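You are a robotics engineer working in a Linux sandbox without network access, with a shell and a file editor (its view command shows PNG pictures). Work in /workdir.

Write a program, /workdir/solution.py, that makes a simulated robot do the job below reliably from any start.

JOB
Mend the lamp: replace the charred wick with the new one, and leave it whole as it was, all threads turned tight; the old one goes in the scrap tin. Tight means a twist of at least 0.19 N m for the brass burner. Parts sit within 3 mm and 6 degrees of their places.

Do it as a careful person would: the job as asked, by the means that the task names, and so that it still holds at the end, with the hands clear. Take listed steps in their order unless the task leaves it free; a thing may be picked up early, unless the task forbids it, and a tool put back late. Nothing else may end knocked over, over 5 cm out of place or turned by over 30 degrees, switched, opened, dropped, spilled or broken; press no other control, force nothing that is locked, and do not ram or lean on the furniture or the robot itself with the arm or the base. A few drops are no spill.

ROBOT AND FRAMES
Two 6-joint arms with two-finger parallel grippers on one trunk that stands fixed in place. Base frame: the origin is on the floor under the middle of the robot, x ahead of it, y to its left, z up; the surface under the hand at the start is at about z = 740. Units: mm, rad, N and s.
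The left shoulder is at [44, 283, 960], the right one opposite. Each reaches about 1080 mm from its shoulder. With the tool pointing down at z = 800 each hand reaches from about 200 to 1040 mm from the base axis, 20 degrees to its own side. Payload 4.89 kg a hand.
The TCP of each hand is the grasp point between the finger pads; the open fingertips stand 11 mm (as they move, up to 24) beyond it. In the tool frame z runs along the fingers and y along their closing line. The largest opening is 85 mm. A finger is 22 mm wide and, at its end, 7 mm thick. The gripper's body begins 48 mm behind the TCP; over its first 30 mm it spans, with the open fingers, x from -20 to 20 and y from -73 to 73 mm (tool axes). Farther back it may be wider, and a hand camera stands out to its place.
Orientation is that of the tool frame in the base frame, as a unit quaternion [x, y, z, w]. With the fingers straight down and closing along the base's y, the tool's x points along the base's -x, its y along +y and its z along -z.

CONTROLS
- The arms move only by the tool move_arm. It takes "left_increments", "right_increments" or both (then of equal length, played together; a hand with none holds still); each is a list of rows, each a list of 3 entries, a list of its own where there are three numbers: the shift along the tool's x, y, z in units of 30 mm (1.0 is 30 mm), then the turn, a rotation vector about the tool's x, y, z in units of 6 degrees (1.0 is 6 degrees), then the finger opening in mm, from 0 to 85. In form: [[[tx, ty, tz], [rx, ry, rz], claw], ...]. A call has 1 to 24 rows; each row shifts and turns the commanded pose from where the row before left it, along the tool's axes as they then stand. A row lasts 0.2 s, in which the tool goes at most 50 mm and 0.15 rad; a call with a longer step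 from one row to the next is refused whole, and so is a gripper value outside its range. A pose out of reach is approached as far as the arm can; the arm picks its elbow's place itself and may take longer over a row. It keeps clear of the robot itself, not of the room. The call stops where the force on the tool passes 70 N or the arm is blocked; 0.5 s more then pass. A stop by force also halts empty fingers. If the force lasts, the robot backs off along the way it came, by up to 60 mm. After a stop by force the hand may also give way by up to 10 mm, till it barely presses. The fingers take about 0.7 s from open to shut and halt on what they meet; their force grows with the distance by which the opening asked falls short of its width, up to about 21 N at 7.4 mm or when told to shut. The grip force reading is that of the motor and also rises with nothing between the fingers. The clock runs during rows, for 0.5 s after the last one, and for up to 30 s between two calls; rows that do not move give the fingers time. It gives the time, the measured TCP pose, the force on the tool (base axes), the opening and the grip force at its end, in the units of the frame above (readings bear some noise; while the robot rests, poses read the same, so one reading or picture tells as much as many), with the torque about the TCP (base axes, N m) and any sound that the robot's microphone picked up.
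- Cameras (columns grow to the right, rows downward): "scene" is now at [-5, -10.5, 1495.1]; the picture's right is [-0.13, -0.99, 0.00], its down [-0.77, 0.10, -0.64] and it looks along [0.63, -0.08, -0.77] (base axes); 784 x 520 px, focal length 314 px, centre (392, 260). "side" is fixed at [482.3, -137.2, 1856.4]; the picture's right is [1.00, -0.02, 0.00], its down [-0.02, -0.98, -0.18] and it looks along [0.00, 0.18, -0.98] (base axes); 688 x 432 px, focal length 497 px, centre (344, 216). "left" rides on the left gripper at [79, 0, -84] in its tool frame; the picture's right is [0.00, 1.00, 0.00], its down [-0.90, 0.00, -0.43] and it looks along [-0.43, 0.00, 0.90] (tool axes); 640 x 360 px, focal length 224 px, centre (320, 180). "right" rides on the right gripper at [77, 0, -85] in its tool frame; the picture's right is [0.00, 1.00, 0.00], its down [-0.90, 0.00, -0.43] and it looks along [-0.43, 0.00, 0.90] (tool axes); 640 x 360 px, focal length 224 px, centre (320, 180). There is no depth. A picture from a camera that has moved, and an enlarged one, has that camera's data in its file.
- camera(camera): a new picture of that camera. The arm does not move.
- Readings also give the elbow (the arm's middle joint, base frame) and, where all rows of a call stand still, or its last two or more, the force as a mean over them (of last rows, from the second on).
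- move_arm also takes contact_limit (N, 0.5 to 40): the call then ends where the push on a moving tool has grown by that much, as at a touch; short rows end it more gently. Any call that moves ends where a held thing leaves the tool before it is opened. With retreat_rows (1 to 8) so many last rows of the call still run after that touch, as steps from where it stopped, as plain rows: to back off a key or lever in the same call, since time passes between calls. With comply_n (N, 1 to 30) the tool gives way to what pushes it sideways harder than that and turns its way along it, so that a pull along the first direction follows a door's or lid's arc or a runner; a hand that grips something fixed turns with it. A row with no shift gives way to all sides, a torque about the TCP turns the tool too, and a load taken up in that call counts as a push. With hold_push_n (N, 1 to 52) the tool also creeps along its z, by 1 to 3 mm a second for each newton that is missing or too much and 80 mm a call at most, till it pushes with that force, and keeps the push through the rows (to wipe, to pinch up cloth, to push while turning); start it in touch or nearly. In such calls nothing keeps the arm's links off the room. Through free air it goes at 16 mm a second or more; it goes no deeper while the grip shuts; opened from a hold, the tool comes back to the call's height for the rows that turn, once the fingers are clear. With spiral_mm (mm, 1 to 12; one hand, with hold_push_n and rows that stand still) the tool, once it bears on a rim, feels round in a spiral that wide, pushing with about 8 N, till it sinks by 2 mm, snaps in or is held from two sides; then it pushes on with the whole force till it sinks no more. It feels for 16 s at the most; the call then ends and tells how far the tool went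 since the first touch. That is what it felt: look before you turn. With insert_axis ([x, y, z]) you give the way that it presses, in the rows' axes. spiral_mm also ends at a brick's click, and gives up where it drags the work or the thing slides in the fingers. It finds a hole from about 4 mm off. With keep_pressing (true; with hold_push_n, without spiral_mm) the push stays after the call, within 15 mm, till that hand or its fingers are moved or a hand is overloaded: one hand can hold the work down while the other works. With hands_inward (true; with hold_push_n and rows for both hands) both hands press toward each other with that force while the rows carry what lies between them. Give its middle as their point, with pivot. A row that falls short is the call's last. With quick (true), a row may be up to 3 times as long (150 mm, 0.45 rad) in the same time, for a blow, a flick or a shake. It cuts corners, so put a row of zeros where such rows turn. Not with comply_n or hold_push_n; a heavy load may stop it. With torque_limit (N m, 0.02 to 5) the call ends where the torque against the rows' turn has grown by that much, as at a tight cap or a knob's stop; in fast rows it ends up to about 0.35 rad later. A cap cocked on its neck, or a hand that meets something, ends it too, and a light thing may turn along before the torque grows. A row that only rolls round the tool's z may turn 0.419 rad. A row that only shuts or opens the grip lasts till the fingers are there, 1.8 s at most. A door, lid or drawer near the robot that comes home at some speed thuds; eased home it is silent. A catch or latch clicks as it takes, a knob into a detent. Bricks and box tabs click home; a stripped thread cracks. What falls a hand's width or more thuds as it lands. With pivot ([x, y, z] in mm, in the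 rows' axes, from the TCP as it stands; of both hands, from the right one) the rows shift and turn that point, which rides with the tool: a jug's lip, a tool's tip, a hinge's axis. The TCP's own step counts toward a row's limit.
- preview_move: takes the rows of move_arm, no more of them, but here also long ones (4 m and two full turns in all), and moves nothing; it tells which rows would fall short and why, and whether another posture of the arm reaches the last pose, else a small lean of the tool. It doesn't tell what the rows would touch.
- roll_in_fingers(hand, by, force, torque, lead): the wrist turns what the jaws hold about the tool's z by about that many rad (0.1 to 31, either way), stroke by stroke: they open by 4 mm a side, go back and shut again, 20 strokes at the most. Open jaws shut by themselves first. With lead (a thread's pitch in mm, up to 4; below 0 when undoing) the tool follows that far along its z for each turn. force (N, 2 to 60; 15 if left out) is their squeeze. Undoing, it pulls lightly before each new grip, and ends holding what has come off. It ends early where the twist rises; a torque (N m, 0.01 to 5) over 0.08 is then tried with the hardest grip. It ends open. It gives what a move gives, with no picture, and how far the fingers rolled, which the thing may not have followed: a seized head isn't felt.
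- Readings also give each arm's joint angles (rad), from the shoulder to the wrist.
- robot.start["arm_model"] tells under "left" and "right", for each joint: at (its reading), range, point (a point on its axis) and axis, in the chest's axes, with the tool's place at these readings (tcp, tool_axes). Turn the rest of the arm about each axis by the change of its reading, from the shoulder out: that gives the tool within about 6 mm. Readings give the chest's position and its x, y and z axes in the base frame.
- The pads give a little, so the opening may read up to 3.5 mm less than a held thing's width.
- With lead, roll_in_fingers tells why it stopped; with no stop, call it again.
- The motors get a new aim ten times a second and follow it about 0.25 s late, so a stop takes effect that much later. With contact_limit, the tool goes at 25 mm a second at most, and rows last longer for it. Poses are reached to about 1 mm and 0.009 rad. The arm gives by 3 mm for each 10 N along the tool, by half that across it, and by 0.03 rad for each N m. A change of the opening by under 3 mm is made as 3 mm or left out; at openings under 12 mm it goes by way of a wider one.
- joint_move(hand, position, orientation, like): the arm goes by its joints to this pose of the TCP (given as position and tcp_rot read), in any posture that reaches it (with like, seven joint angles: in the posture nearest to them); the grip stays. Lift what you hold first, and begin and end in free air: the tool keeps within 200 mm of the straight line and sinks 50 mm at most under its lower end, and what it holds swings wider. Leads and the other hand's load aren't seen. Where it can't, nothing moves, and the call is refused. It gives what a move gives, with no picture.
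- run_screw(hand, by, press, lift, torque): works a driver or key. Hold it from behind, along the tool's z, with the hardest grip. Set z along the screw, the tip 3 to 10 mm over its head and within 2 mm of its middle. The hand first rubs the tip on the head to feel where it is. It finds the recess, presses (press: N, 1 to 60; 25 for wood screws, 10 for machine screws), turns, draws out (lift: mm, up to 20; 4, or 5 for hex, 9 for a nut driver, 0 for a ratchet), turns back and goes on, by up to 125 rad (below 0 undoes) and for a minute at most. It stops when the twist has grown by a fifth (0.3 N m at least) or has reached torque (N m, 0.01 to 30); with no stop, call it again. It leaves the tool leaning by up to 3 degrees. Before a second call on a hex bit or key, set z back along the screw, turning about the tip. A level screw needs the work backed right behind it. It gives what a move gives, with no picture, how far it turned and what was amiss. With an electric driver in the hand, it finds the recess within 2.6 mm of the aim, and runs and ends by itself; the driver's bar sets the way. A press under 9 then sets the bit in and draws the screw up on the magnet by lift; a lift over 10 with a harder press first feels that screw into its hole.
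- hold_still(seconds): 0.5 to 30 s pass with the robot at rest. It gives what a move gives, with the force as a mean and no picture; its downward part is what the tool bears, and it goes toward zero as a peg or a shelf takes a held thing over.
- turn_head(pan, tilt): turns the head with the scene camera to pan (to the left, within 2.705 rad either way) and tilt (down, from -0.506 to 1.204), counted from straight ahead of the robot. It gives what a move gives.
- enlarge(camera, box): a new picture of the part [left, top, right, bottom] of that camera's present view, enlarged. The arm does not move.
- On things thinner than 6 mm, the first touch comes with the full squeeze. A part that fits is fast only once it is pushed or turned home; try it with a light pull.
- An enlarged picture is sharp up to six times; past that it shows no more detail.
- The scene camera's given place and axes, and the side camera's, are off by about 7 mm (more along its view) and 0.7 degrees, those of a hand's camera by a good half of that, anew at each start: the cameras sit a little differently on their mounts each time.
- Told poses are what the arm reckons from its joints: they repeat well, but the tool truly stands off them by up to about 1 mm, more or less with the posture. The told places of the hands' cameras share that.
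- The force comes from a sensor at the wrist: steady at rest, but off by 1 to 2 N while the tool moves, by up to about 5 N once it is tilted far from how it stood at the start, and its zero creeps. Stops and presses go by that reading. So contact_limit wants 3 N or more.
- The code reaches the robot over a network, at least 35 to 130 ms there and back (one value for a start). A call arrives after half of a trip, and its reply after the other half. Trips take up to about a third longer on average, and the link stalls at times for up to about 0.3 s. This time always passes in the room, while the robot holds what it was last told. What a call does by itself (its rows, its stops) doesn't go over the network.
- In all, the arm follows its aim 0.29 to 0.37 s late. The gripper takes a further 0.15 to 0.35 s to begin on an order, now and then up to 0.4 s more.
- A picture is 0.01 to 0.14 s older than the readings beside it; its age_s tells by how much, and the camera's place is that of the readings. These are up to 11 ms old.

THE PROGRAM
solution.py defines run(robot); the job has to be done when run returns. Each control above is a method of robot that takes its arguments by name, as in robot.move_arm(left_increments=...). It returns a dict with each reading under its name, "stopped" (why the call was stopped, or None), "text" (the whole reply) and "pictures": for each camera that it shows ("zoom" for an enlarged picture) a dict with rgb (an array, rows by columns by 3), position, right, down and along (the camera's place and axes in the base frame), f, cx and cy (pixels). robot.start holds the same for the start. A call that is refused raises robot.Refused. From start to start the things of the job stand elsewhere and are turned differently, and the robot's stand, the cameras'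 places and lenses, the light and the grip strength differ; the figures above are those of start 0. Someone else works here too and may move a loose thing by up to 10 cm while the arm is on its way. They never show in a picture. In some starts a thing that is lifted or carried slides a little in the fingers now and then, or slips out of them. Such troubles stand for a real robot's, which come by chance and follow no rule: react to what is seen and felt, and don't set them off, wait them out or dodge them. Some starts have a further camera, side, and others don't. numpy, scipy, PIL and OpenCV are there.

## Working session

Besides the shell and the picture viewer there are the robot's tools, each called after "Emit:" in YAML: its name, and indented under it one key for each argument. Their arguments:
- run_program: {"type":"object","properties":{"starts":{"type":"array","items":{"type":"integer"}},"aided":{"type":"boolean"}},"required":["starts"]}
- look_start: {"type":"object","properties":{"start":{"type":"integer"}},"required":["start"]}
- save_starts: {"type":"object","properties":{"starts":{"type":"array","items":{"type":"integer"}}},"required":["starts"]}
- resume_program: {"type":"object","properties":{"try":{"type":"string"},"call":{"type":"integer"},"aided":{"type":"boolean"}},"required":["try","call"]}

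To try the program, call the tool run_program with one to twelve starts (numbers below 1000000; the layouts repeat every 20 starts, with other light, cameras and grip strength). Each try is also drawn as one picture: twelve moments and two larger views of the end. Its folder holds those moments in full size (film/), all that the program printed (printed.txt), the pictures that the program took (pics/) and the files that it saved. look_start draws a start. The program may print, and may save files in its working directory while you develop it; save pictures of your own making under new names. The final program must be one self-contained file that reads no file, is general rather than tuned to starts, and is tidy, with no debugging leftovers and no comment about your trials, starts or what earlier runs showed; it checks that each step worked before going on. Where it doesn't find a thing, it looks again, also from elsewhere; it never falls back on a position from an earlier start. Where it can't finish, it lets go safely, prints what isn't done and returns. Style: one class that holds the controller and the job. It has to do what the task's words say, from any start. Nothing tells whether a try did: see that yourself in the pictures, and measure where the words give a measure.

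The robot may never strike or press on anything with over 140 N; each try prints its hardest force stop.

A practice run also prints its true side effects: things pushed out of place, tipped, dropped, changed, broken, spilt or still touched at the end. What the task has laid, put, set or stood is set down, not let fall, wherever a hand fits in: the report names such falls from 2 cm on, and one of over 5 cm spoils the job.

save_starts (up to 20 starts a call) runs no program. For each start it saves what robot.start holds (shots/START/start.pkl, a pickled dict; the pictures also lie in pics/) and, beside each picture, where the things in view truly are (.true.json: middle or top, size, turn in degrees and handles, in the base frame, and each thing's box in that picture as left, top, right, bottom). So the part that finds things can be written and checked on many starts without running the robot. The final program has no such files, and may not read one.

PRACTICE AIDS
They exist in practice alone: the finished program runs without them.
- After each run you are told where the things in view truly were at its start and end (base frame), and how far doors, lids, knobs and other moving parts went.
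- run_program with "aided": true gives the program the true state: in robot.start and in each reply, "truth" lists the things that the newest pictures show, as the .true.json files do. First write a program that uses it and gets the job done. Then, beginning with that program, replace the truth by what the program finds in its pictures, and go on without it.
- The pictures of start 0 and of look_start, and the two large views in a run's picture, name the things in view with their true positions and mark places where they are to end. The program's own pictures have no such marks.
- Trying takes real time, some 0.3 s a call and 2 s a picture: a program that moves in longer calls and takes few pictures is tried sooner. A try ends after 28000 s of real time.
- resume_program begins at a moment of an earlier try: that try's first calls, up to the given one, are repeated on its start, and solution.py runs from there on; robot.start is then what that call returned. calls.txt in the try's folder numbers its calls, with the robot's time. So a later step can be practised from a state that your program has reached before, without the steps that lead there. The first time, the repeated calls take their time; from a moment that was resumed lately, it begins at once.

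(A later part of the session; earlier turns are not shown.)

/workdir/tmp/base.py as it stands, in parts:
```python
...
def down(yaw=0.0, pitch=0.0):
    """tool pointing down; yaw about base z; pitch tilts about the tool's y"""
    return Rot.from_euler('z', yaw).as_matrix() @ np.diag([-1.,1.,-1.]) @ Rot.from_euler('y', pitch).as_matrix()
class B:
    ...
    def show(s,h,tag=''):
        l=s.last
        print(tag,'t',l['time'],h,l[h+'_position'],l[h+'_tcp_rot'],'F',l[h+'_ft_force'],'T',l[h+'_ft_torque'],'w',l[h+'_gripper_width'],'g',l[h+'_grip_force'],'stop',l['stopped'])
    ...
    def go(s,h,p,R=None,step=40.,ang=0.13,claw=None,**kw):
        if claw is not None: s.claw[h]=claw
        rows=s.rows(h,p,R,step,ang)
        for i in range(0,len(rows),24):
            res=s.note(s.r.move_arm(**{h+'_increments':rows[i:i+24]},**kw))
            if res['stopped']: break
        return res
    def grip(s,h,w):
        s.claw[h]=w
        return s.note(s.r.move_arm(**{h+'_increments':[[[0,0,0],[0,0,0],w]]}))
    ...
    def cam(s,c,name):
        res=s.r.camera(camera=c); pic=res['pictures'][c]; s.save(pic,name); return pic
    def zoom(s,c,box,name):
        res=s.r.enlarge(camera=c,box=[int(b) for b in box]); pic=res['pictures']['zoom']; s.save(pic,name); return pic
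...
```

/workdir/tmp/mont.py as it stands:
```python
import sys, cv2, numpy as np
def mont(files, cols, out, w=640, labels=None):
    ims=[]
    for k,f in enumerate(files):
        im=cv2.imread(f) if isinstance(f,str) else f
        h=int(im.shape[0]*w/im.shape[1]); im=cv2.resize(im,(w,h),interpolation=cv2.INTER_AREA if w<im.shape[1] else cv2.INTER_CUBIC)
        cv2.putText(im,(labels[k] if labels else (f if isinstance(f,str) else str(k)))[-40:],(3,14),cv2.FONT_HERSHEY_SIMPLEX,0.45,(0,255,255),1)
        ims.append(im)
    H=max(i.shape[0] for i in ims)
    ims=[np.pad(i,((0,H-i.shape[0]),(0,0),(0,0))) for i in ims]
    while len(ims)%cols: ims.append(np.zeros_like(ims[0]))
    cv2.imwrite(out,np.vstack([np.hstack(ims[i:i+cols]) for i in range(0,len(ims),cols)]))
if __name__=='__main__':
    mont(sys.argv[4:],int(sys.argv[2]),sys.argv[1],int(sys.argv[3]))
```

View /workdir/tmp/a.png

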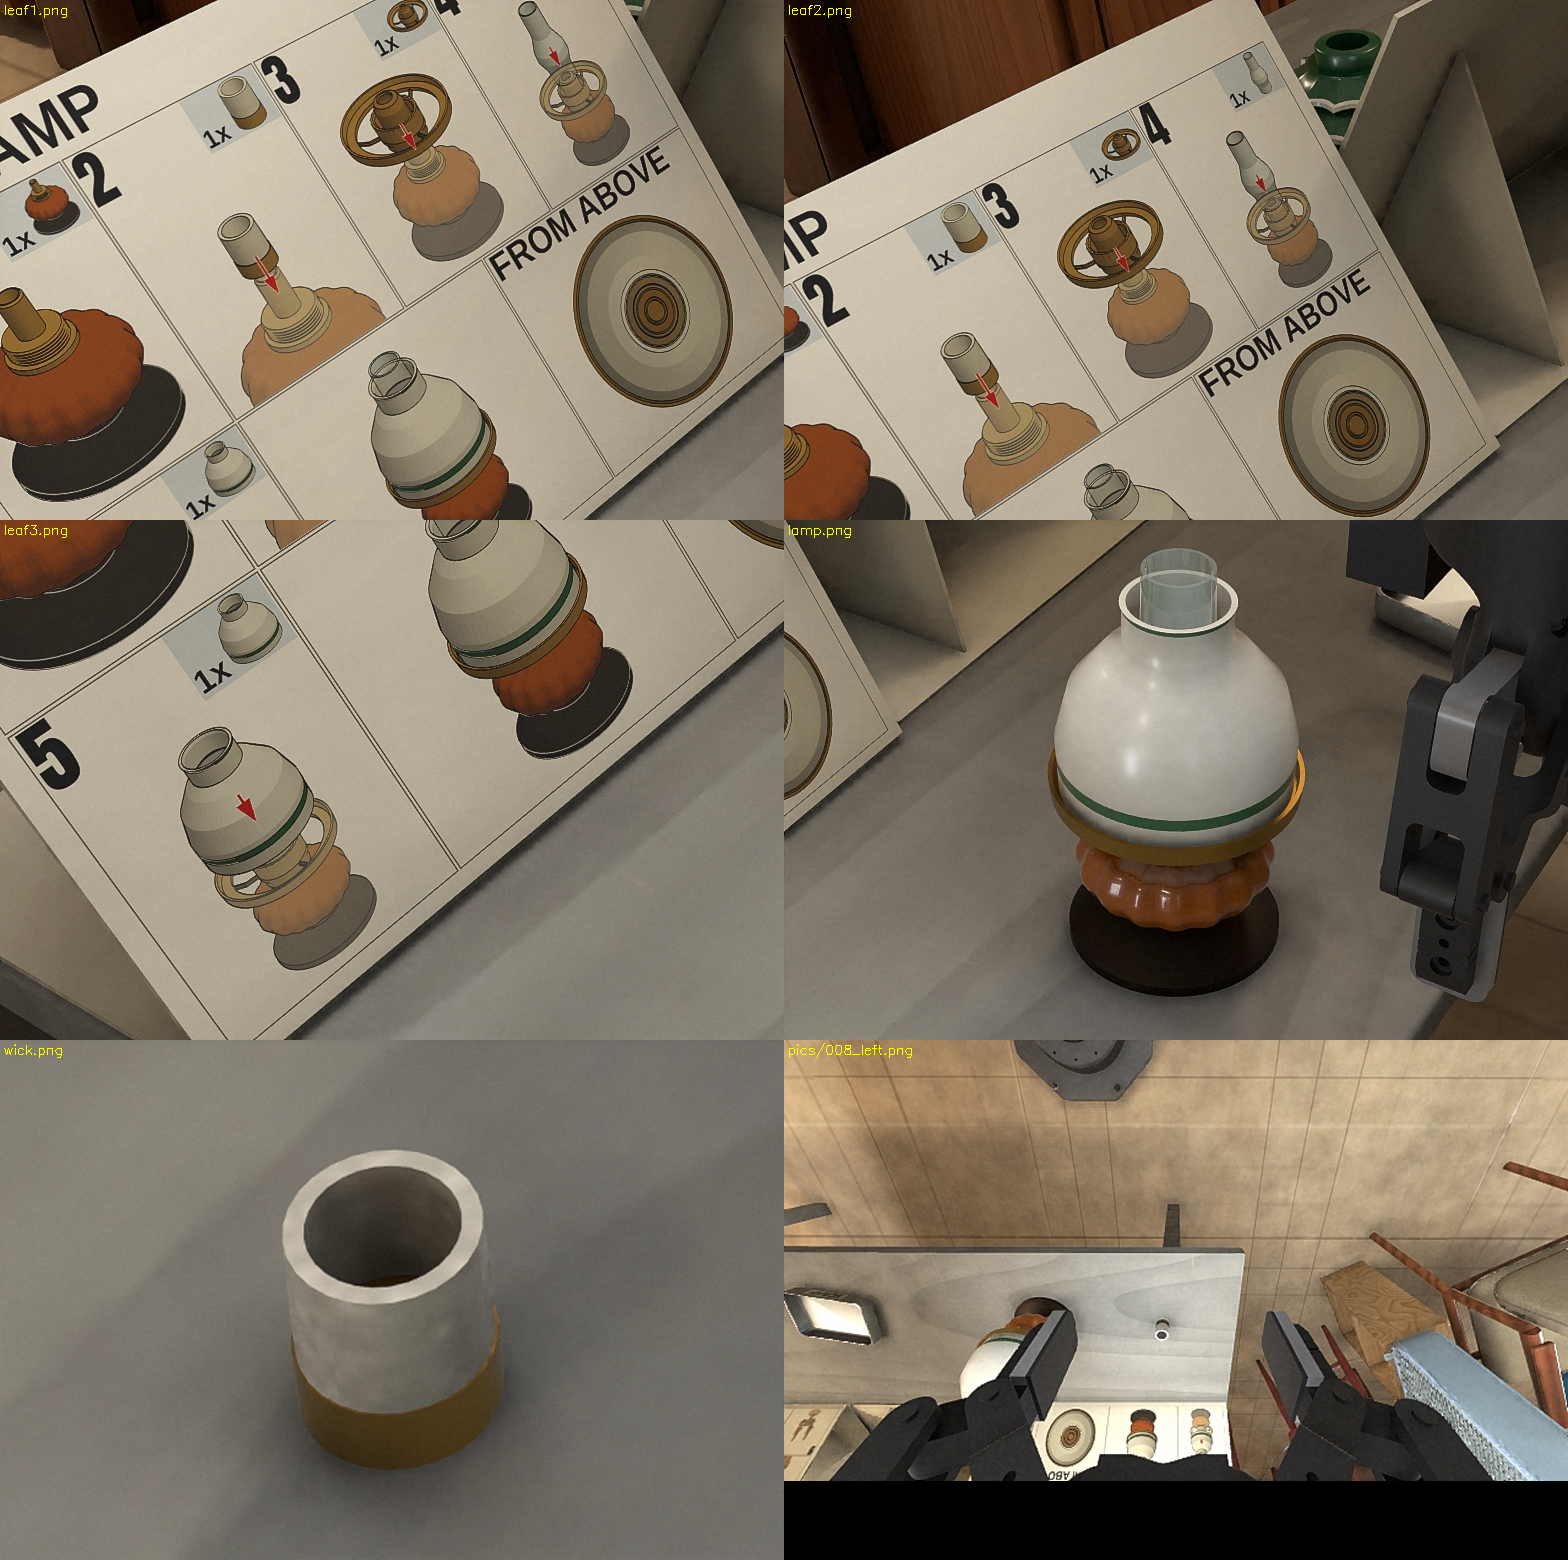

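```bash
cd /workdir && cat > tmp/util.py <<'EOF'
import sys; sys.path.insert(0,'/workdir/tmp')
import numpy as np, cv2, pickle, json, glob
from mont import mont
def proj(pic,P):
    d=np.asarray(P,float)-pic['position']; z=d@pic['along']
    return np.stack([pic['cx']+pic['f']*(d@pic['right'])/z, pic['cy']+pic['f']*(d@pic['down'])/z],-1)
def ortho(pic,z=740,x0=250,x1=1100,y0=-600,y1=700,res=2.5):
    X,Y=np.meshgrid(np.arange(x1,x0,-res),np.arange(y1,y0,-res),indexing='ij')
    P=np.stack([X,Y,np.full_like(X,z)],-1); uv=proj(pic,P).astype(np.float32)
    uv[((P-pic['position'])@pic['along'])<=0]=-10
    return cv2.remap(np.ascontiguousarray(pic['rgb'][:,:,::-1]),uv[...,0]-.5,uv[...,1]-.5,cv2.INTER_LINEAR)
def truth(i):
    th={}
    for f in glob.glob(f'/workdir/shots/{i}/pics/*.true.json'):
        for t in json.load(open(f))['things']:
            if 'centre' in t: th[t['name']]=t
    return th
def start(i): return pickle.load(open(f'/workdir/shots/{i}/start.pkl','rb'))
def loadpic(png):
    p=json.load(open(png[:-4]+'.json')); p={k:(np.array(v) if isinstance(v,list) else v) for k,v in p.items()}
    p['rgb']=np.ascontiguousarray(cv2.imread(png)[:,:,::-1]); return p
EOF
cat > tmp/t1.py <<'EOF'
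from util import *
ims=[ortho(start(i)['pictures']['side']) for i in range(20)]
for im in ims:
    for x in range(300,1100,100): cv2.putText(im,str(x),(0,int((1100-x)/2.5)),0,0.3,(0,255,0))
    for y in range(-500,700,100): cv2.putText(im,str(y),(int((700-y)/2.5)-8,335),0,0.3,(0,255,0))
mont(ims,4,'a.png',490)
EOF
cd tmp && python3 t1.py
```

```text
(no output)
```

View /workdir/tmp/a.png

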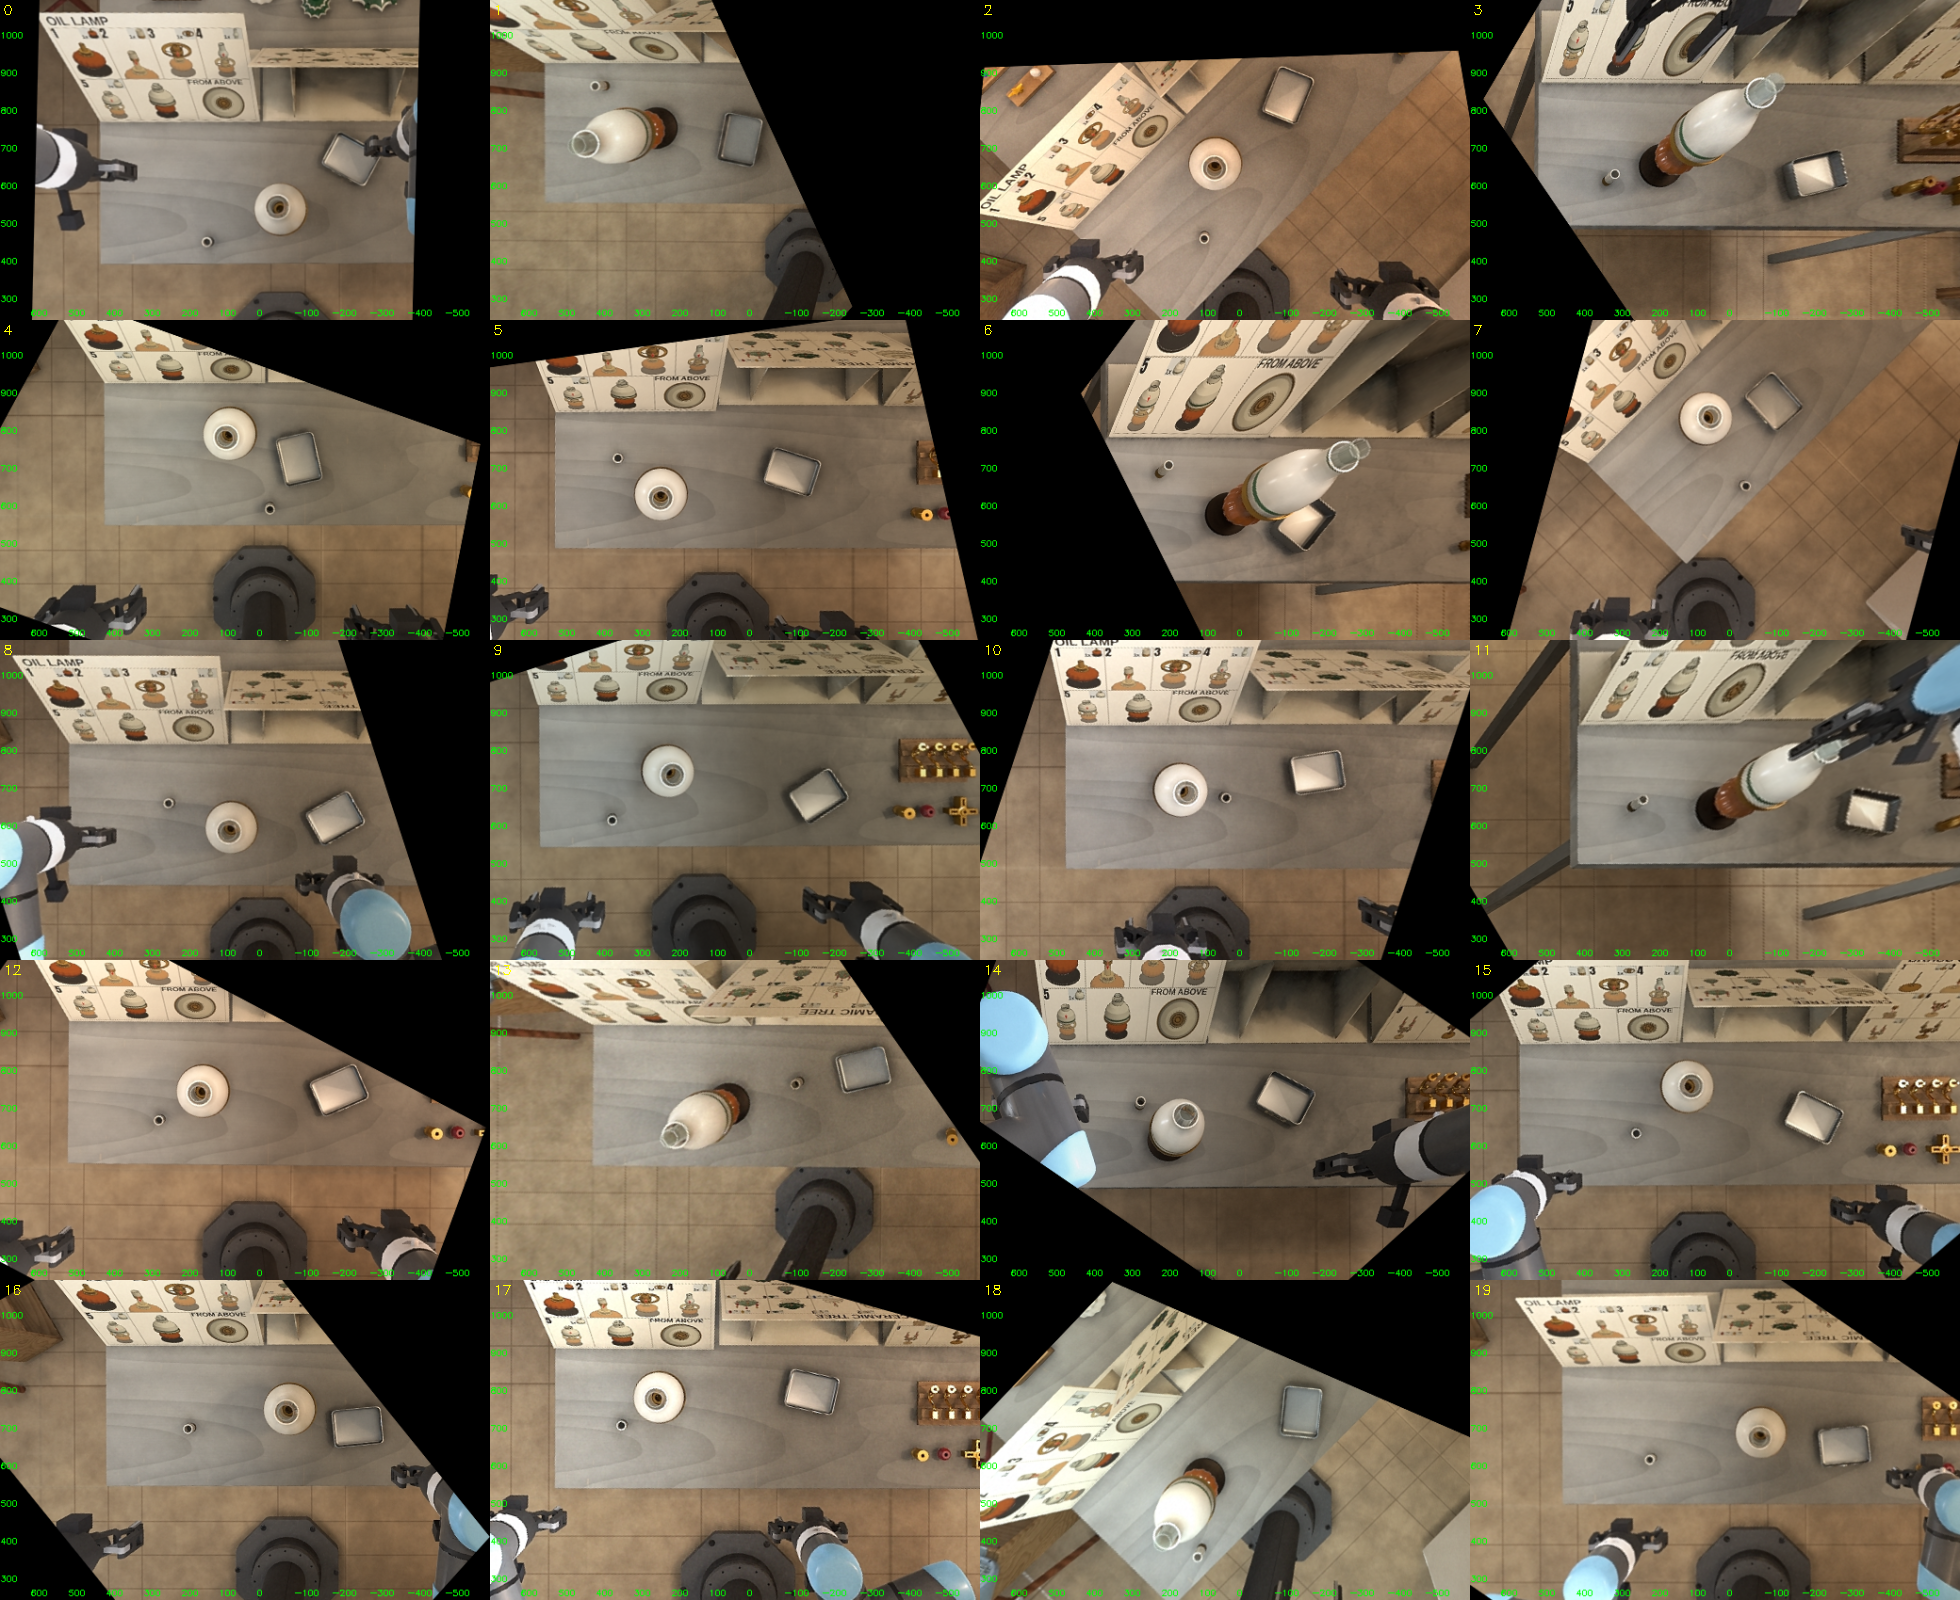

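```bash
cd /workdir && cat >> tmp/base.py <<'EOF'
def zoomat(b,c,P,half,name):
    pic=b.r.camera(camera=c)['pictures'][c]
    u,v=proj(pic,P); r=half*pic['f']/((np.array(P)-pic['position'])@pic['along'])
    H,W=pic['rgb'].shape[:2]
    return b.zoom(c,[max(0,u-r),max(0,v-r),min(W,u+r),min(H,v+r)],name)
def tr(b,names=('font','burner','wick','shade','chimney')):
    for t in b.r.camera(camera='scene').get('truth',[]):
        if 'centre' in t and any(n in t['name'] for n in names): print('    T',t['name'],t['centre'],t['size'],t['yaw'],t['tilt'],t['foot_top_z'])
EOF
cat tmp/base.py > solution.py; cat >> solution.py <<'EOF'
def run(robot):
    b=B(robot); h='left'
    L=np.array([576.,54.]); S=np.array([480.,340.]); C=np.array([480.,200.])
    b.go('right',[450,-400,1100],down())
    zoomat(b,'scene',[*L,860],130,'lamp')
    b.go(h,[*L,1060],down()); b.show(h,'above')
    b.cam(h,'above'); zoomat(b,h,[*L,943],45,'above_z')
    b.go(h,[*L,940],down(),step=15,contact_limit=8); b.show(h,'down')
    b.cam(h,'at')
    b.grip(h,0); b.show(h,'grip')
    zoomat(b,'scene',[*L,940],80,'grip_shade'); b.cam(h,'gripped')
    b.go(h,[*L,1085],down(),step=15); b.show(h,'lift'); print(robot.hold_still(seconds=1)['left_mean force']); tr(b)
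    zoomat(b,'scene',[*L,920],180,'shade_up'); b.cam(h,'shade_held')
    b.go(h,[*S,1085],down(),step=25); b.show(h,'over')
    b.go(h,[*S,855],down(),step=25); b.show(h,'low')
    zoomat(b,'scene',[*L,860],120,'chimney')
    b.go(h,[*S,835],down(),step=2,contact_limit=4); b.show(h,'touch'); tr(b)
    b.grip(h,85); b.go(h,[*S,1050],down()); tr(b)
    b.go(h,[*L,1050],down()); b.cam(h,'above2'); zoomat(b,h,[*L,930],60,'above2_z')
    b.go(h,[*L,945],down(),step=15,contact_limit=8); b.show(h,'down')
    b.grip(h,0); b.show(h,'grip')
    b.go(h,[*L,1010],down(),step=10); b.show(h,'lift'); print(robot.hold_still(seconds=1)['left_mean force']); tr(b)
    zoomat(b,'scene',[*L,920],130,'chim_up'); b.cam(h,'chim_held')
    b.go(h,[*C,1010],down(),step=25); b.show(h,'over')
    b.go(h,[*C,865],down(),step=25); b.show(h,'low')
    b.go(h,[*C,845],down(),step=2,contact_limit=4); b.show(h,'touch'); tr(b)
    b.grip(h,85); b.go(h,[*C,1000],down()); tr(b)
    zoomat(b,'scene',[*L,830],80,'burner')
    b.go(h,[*L,960],down()); b.cam(h,'above3'); zoomat(b,h,[*L,850],70,'above3_z')
EOF
```

```text
(no output)
```

Emit:
run_program:
  starts: [6]
  aided: true

```text
start 6: the program ran to its end; ended at 54 s after 53 calls; force stops 0; side effects: none; picture: runs/003_start6/film.png
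truly, at the start (base frame, mm): oil lamp font middle [576.0, 54.0, 797.0], turned -112.0 degrees; wick middle [685.0, 230.0, 755.0], turned -82.0 degrees; glass chimney middle [576.0, 54.0, 896.0], turned -112.0 degrees; milk glass shade middle [576.0, 54.0, 890.0], turned -112.0 degrees; brass burner middle [576.0, 54.0, 842.0], turned -112.0 degrees; scrap tin top [550.0, -133.0, 744.0], turned -39.0 degrees; scrap tin middle [550.0, -133.0, 751.0], turned -39.0 degrees
truly, at the end (base frame, mm): oil lamp font middle [576.0, 54.0, 797.0], turned -112.0 degrees; wick middle [685.0, 230.0, 755.0], turned -82.0 degrees; glass chimney middle [480.0, 201.0, 805.0], turned -113.0 degrees; milk glass shade middle [479.0, 341.0, 792.0], turned -112.0 degrees; brass burner middle [576.0, 54.0, 842.0], turned -112.0 degrees; charred wick middle [576.0, 54.0, 842.0], turned -112.0 degrees; scrap tin top [550.0, -133.0, 744.0], turned -39.0 degrees; scrap tin middle [550.0, -133.0, 751.0], turned -39.0 degrees; lamp leaflet middle [874.0, 159.0, 873.0], turned -90.0 degrees; brass stem middle [495.0, -580.0, 762.0], turned -90.0 degrees; scrolled arm middle [633.0, -607.0, 781.0], turned 0.0 degrees; ruby bead middle [495.0, -647.0, 754.0], turned -90.0 degrees; scrolled arm middle [633.0, -649.0, 781.0], turned 0.0 degrees
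0] -112.0 0 [827.0, 857.0]
down t 36.9 left [576.0, 53.8, 945.0] [0.0, 1.0, -0.002, -0.003] F [0.5, -0.3, 0.7] T [0.05, 0.07, 0.01] w 84.8 g 0.1 stop None
grip t 38.6 left [576.0, 53.8, 945.0] [0.0, 1.0, -0.001, -0.003] F [0.4, -0.6, 0.8] T [0.11, 0.07, 0.02] w 34.1 g 42.8 stop None
lift t 40.7 left [575.3, 54.2, 1010.0] [0.0, 1.0, 0.002, 0.001] F [0.0, -0.2, -0.7] T [0.02, 0.01, -0.02] w 34.1 g 43.0 stop None
[-0.06, -0.13, -0.66]
    T oil lamp font [576.0, 54.0, 797.0] [112.0, 112.0, 115.0] -112.0 0 [740.0, 855.0]
    T wick [685.0, 230.0, 755.0] [26.0, 26.0, 30.0] -82.0 0 [740.0, 770.0]
    T glass chimney [576.0, 55.0, 961.0] [60.0, 60.0, 130.0] -113.0 0 [895.0, 1026.0]
    T milk glass shade [479.0, 341.0, 792.0] [120.0, 120.0, 105.0] -112.0 0 [740.0, 845.0]
    T brass burner [576.0, 54.0, 842.0] [131.0, 131.0, 49.0] -112.0 0 [818.0, 867.0]
    T charred wick [576.0, 54.0, 842.0] [26.0, 26.0, 30.0] -112.0 0 [827.0, 857.0]
over t 44.6 left [479.8, 199.1, 1009.2] [0.0, 1.0, -0.001, 0.003] F [0.1, -0.3, -0.2] T [0.07, 0.03, -0.01] w 34.1 g 42.2 stop None
low t 46.5 left [480.2, 200.3, 865.2] [0.0, 1.0, -0.001, 0.001] F [0.0, -0.5, -0.1] T [0.07, 0.01, 0.01] w 34.1 g 42.7 stop None
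touch t 48.7 left [480.1, 200.3, 854.2] [0.001, 1.0, 0.0, 0.0] F [0.1, -0.1, 0.8] T [0.05, 0.08, 0.0] w 34.1 g 43.0 stop stopped in row 8 (left hand): the force on the tool changed by as much as was asked; the commanded pose now lies on the row's line, as far along as the tool got
    T oil lamp font [576.0, 54.0, 797.0] [112.0, 112.0, 115.0] -112.0 0 [740.0, 855.0]
    T wick [685.0, 230.0, 755.0] [26.0, 26.0, 30.0] -82.0 0 [740.0, 770.0]
    T glass chimney [480.0, 201.0, 805.0] [60.0, 60.0, 130.0] -113.0 0 [740.0, 870.0]
    T milk glass shade [479.0, 341.0, 792.0] [120.0, 120.0, 105.0] -112.0 0 [740.0, 845.0]
    T brass burner [576.0, 54.0, 842.0] [131.0, 131.0, 49.0] -112.0 0 [818.0, 867.0]
    T charred wick [576.0, 54.0, 842.0] [26.0, 26.0, 30.0] -112.0 0 [827.0, 857.0]
    T oil lamp font [576.0, 54.0, 797.0] [112.0, 112.0, 115.0] -112.0 0 [740.0, 855.0]
    T wick [685.0, 230.0, 755.0] [26.0, 26.0, 30.0] -82.0 0 [740.0, 770.0]
    T glass chimney [480.0, 201.0, 805.0] [60.0, 60.0, 130.0] -113.0 0 [740.0, 870.0]
    T milk glass shade [479.0, 341.0, 792.0] [120.0, 120.0, 105.0] -112.0 0 [740.0, 845.0]
    T brass burner [576.0, 54.0, 842.0] [131.0, 131.0, 49.0] -112.0 0 [818.0, 867.0]
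    T charred wick [576.0, 54.0, 842.0] [26.0, 26.0, 30.0] -112.0 0 [827.0, 857.0]
```

```bash
cd /workdir/runs/003_start6 && grep -v "   T" printed.txt | cut -c1-170; python3 ../../tmp/mont.py ../../tmp/a.png 3 660 lamp.png grip_shade.png shade_up.png chimney.png chim_up.png burner.png;  python3 ../../tmp/mont.py ../../tmp/b.png 3 640 above.png above_z.png at.png gripped.png shade_held.png above2.png above2_z.png chim_held.png above3_z.png
```

```text
above t 4.6 left [575.6, 53.7, 1059.2] [0.0, 1.0, 0.001, -0.001] F [0.2, -0.2, 0.3] T [0.03, 0.03, 0.0] w 85.3 g 0.0 stop None
down t 10.2 left [577.0, 53.7, 940.3] [0.0, 1.0, 0.0, 0.0] F [0.2, 0.1, 0.1] T [-0.01, 0.02, 0.0] w 85.3 g 0.1 stop None
grip t 12.5 left [577.3, 54.1, 940.7] [0.0, 1.0, -0.001, 0.0] F [0.1, -0.3, 0.4] T [0.06, 0.01, -0.01] w 53.6 g 42.3 stop None
lift t 15.4 left [575.8, 54.5, 1084.8] [0.0, 1.0, -0.001, 0.0] F [-0.2, -0.3, -2.1] T [0.05, -0.03, -0.01] w 53.6 g 41.9 stop None
[0.0, -0.23, -2.17]
over t 20.5 left [479.2, 340.2, 1085.0] [0.001, 1.0, 0.003, 0.001] F [0.1, -1.0, -1.4] T [0.15, 0.01, 0.0] w 53.6 g 42.6 stop None
low t 23.2 left [480.7, 339.4, 855.0] [0.001, 1.0, -0.001, 0.002] F [0.1, -0.4, -1.5] T [0.06, 0.01, 0.0] w 53.6 g 42.5 stop None
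touch t 25.8 left [480.1, 340.3, 843.0] [0.001, 1.0, -0.001, 0.002] F [-0.3, -0.2, -1.7] T [0.03, -0.03, 0.0] w 53.6 g 42.2 stop stopped in row 10 (left hand): the force 
down t 36.9 left [576.0, 53.8, 945.0] [0.0, 1.0, -0.002, -0.003] F [0.5, -0.3, 0.7] T [0.05, 0.07, 0.01] w 84.8 g 0.1 stop None
grip t 38.6 left [576.0, 53.8, 945.0] [0.0, 1.0, -0.001, -0.003] F [0.4, -0.6, 0.8] T [0.11, 0.07, 0.02] w 34.1 g 42.8 stop None
lift t 40.7 left [575.3, 54.2, 1010.0] [0.0, 1.0, 0.002, 0.001] F [0.0, -0.2, -0.7] T [0.02, 0.01, -0.02] w 34.1 g 43.0 stop None
[-0.06, -0.13, -0.66]
over t 44.6 left [479.8, 199.1, 1009.2] [0.0, 1.0, -0.001, 0.003] F [0.1, -0.3, -0.2] T [0.07, 0.03, -0.01] w 34.1 g 42.2 stop None
low t 46.5 left [480.2, 200.3, 865.2] [0.0, 1.0, -0.001, 0.001] F [0.0, -0.5, -0.1] T [0.07, 0.01, 0.01] w 34.1 g 42.7 stop None
touch t 48.7 left [480.1, 200.3, 854.2] [0.001, 1.0, 0.0, 0.0] F [0.1, -0.1, 0.8] T [0.05, 0.08, 0.0] w 34.1 g 43.0 stop stopped in row 8 (left hand): the force on the to
```

View /workdir/tmp/a.png

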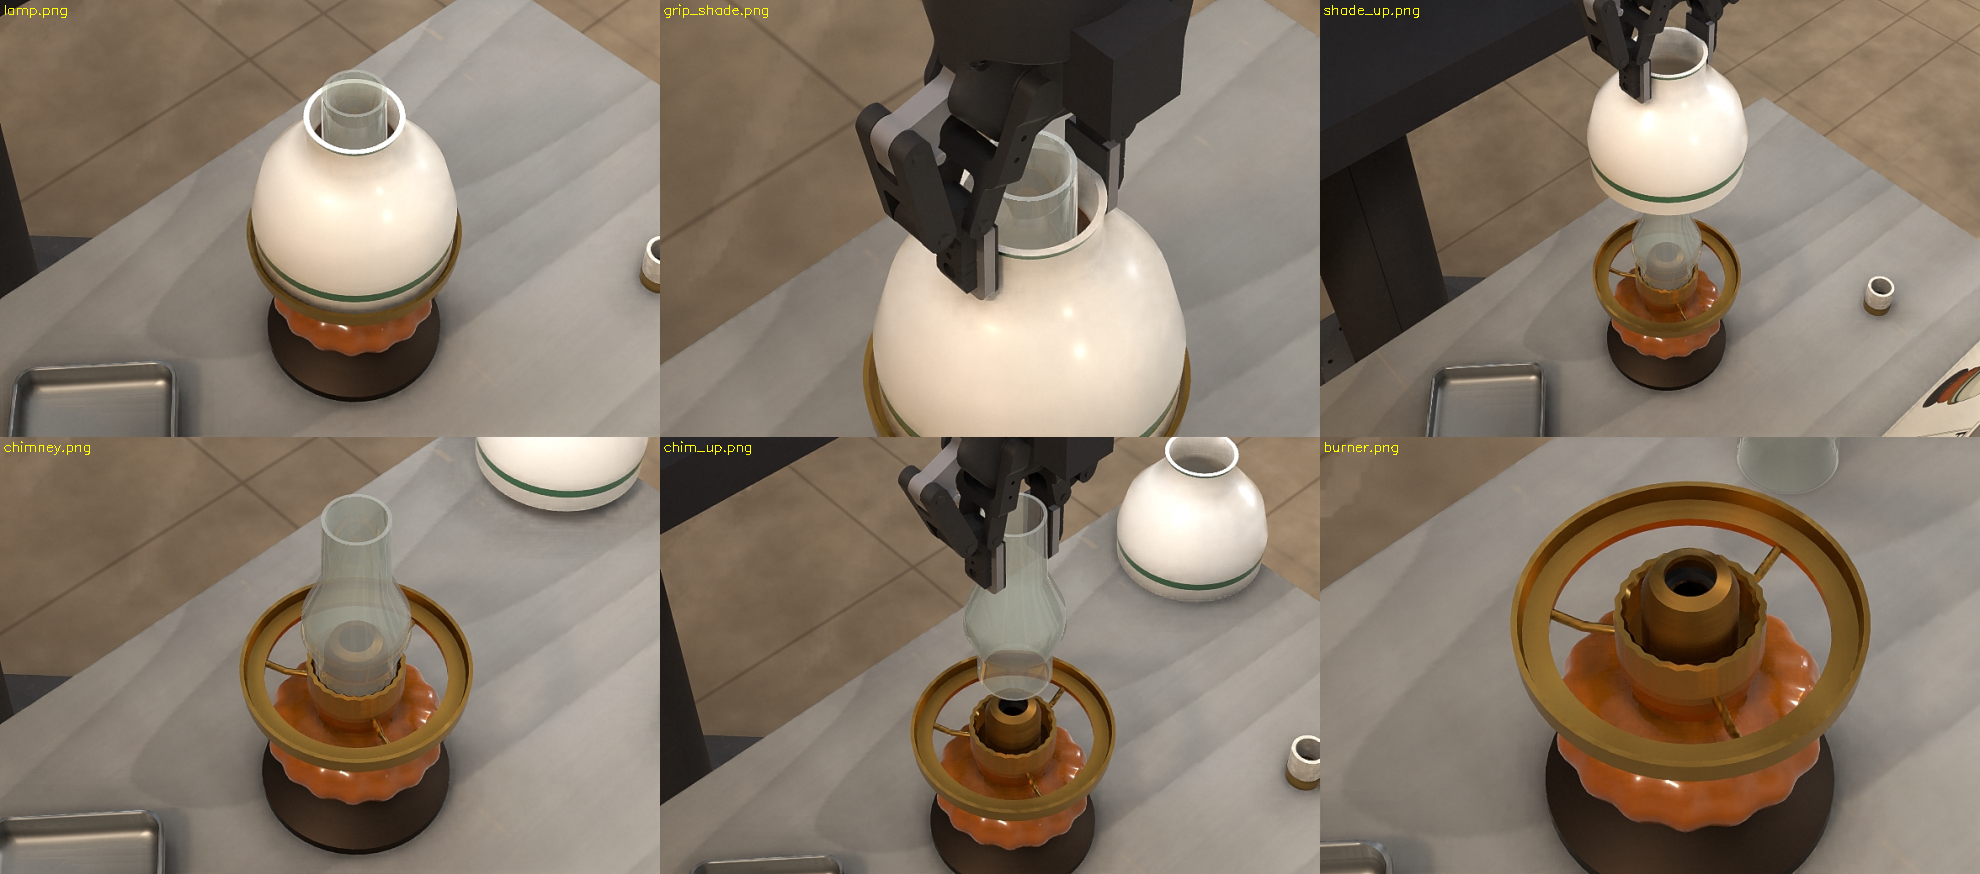

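View /workdir/tmp/b.png

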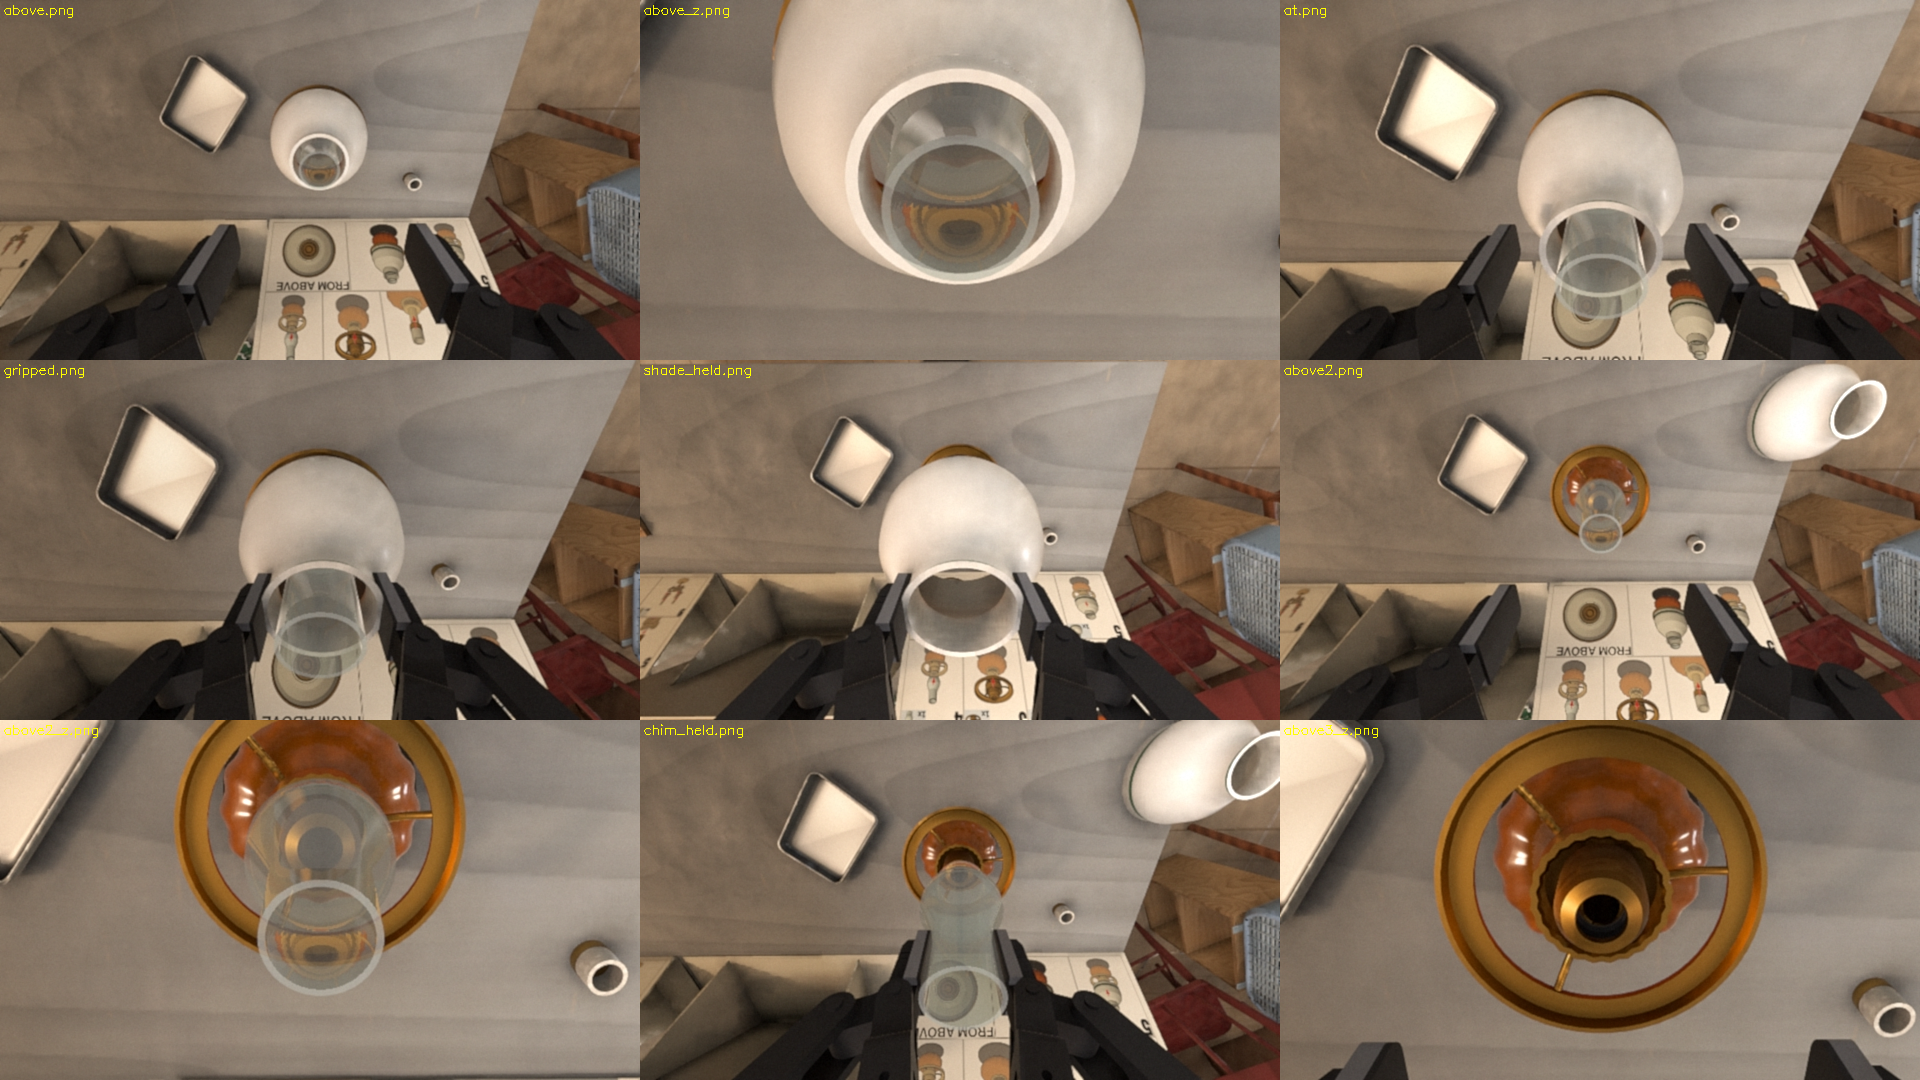

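```bash
cd /workdir && cat tmp/base.py > solution.py; cat >> solution.py <<'EOF'
def camto(b,h,c,R):
    return np.array(c)-R@np.array([78,0,-84.5])
def run(robot):
    b=B(robot); h='left'
    L=np.array([576.,54.]); S=np.array([480.,340.]); C=np.array([480.,200.])
    b.go(h,[620,200,1100],down())
    R=down(np.pi/2,-1.126)
    b.go('right',[576,-200,1050],R); b.show('right')
    b.go('right',camto(b,'right',[576,-200,845],R),R,contact_limit=8); b.show('right')
    b.cam('right','side0'); zoomat(b,'right',[*L,810],75,'side_burner');zoomat(b,'right',[*L,845],35,'side_burner2')
    b.go('right',camto(b,'right',[530,-150,810],R),R,contact_limit=8); b.show('right')
    b.cam('right','side1'); zoomat(b,'right',[*C,805],75,'side_chim')
    b.go('right',camto(b,'right',[400,-100,830],R),R,contact_limit=8); b.show('right')
    b.cam('right','side2'); zoomat(b,'right',[*S,795],70,'side_shade'); zoomat(b,'right',[*C,805],75,'side_chim2')
EOF
```

```text
(no output)
```

Emit:
resume_program:
  try: "003_start6"
  call: 53
  aided: true

```text
start 6: the program ran to its end; ended at 79 s after 18 calls; force stops 0; side effects: none; picture: runs/004_start6/film.png
truly, at the start (base frame, mm): oil lamp font middle [576.0, 54.0, 797.0], turned -112.0 degrees; wick middle [685.0, 230.0, 755.0], turned -82.0 degrees; glass chimney middle [576.0, 54.0, 896.0], turned -112.0 degrees; milk glass shade middle [576.0, 54.0, 890.0], turned -112.0 degrees; brass burner middle [576.0, 54.0, 842.0], turned -112.0 degrees; scrap tin top [550.0, -133.0, 744.0], turned -39.0 degrees; scrap tin middle [550.0, -133.0, 751.0], turned -39.0 degrees
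truly, at the end (base frame, mm): oil lamp font middle [576.0, 54.0, 797.0], turned -112.0 degrees; wick middle [685.0, 230.0, 755.0], turned -82.0 degrees; glass chimney middle [480.0, 201.0, 805.0], turned -113.0 degrees; milk glass shade middle [479.0, 341.0, 792.0], turned -112.0 degrees; brass burner middle [576.0, 54.0, 842.0], turned -112.0 degrees; charred wick middle [576.0, 54.0, 842.0], turned -112.0 degrees; scrap tin top [550.0, -133.0, 744.0], turned -39.0 degrees; scrap tin middle [550.0, -133.0, 751.0], turned -39.0 degrees; lamp leaflet middle [874.0, 159.0, 873.0], turned -90.0 degrees
 t 59.6 right [576.1, -199.6, 1050.1] [-0.597, 0.598, 0.378, 0.379] F [1.3, 0.1, 1.6] T [-0.13, 0.07, 0.18] w 85.3 g 0.2 stop None
 t 68.4 right [575.3, -91.1, 879.2] [-0.597, 0.598, 0.378, 0.379] F [1.5, 0.3, 1.9] T [-0.18, 0.09, 0.22] w 85.3 g 0.0 stop None
 t 72.5 right [530.4, -40.4, 843.8] [0.599, -0.599, -0.378, -0.375] F [2.1, 0.1, 1.1] T [-0.06, 0.13, 0.28] w 85.3 g 0.0 stop None
 t 79.0 right [399.6, 10.3, 863.7] [0.599, -0.598, -0.377, -0.377] F [2.3, 0.6, 0.9] T [-0.07, 0.14, 0.29] w 85.3 g 0.1 stop None
```

```bash
cd /workdir && cat >> tmp/util.py <<'EOF'
def elev(pic,c,z0,z1,r,res=0.15):
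    """picture mapped on the vertical plane through c that faces the camera, with a mm grid"""
    d=np.array([c[0],c[1],0])-pic['position']*[1,1,0]; d/=np.linalg.norm(d); u=np.array([d[1],-d[0],0])
    Z,U=np.meshgrid(np.arange(z1,z0,-res),np.arange(-r,r,res),indexing='ij')
    P=np.array([c[0],c[1],0])+U[...,None]*u+Z[...,None]*np.array([0,0,1.])
    uv=proj(pic,P).astype(np.float32)
    im=cv2.remap(np.ascontiguousarray(pic['rgb'][:,:,::-1]),uv[...,0]-.5,uv[...,1]-.5,cv2.INTER_CUBIC)
    im=(255*(im/255.)**0.7).astype(np.uint8); ov=im.copy()
    for z in range(int(np.ceil(z0/10))*10,int(z1),10):
        y=int((z1-z)/res); cv2.line(ov,(0,y),(im.shape[1],y),(0,255,0),1); cv2.putText(im,str(z),(0,y),0,0.45,(0,0,255))
    for x in range(-int(r/10)*10,int(r),10):
        y=int((x+r)/res); cv2.line(ov,(y,0),(y,im.shape[0]),(0,255,0),1); cv2.putText(im,str(x),(y,12),0,0.45,(0,0,255))
    return cv2.addWeighted(im,0.75,ov,0.25,0)
def pk(f): return pickle.load(open(f,'rb'))
EOF
cat > tmp/t1.py <<'EOF'
from util import *
d='../runs/004_start6/'
a=elev(pk(d+'side_burner.pkl'),(576,54),735,880,75,0.16)
b=elev(pk(d+'side_chim2.pkl'),(480,201),735,880,35,0.16)
c=elev(pk(d+'side_shade.pkl'),(479,341),735,880,65,0.16)
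cv2.imwrite('a.png',np.hstack([a,b,c]))
EOF
cd tmp; python3 t1.py
```

```text
(no output)
```

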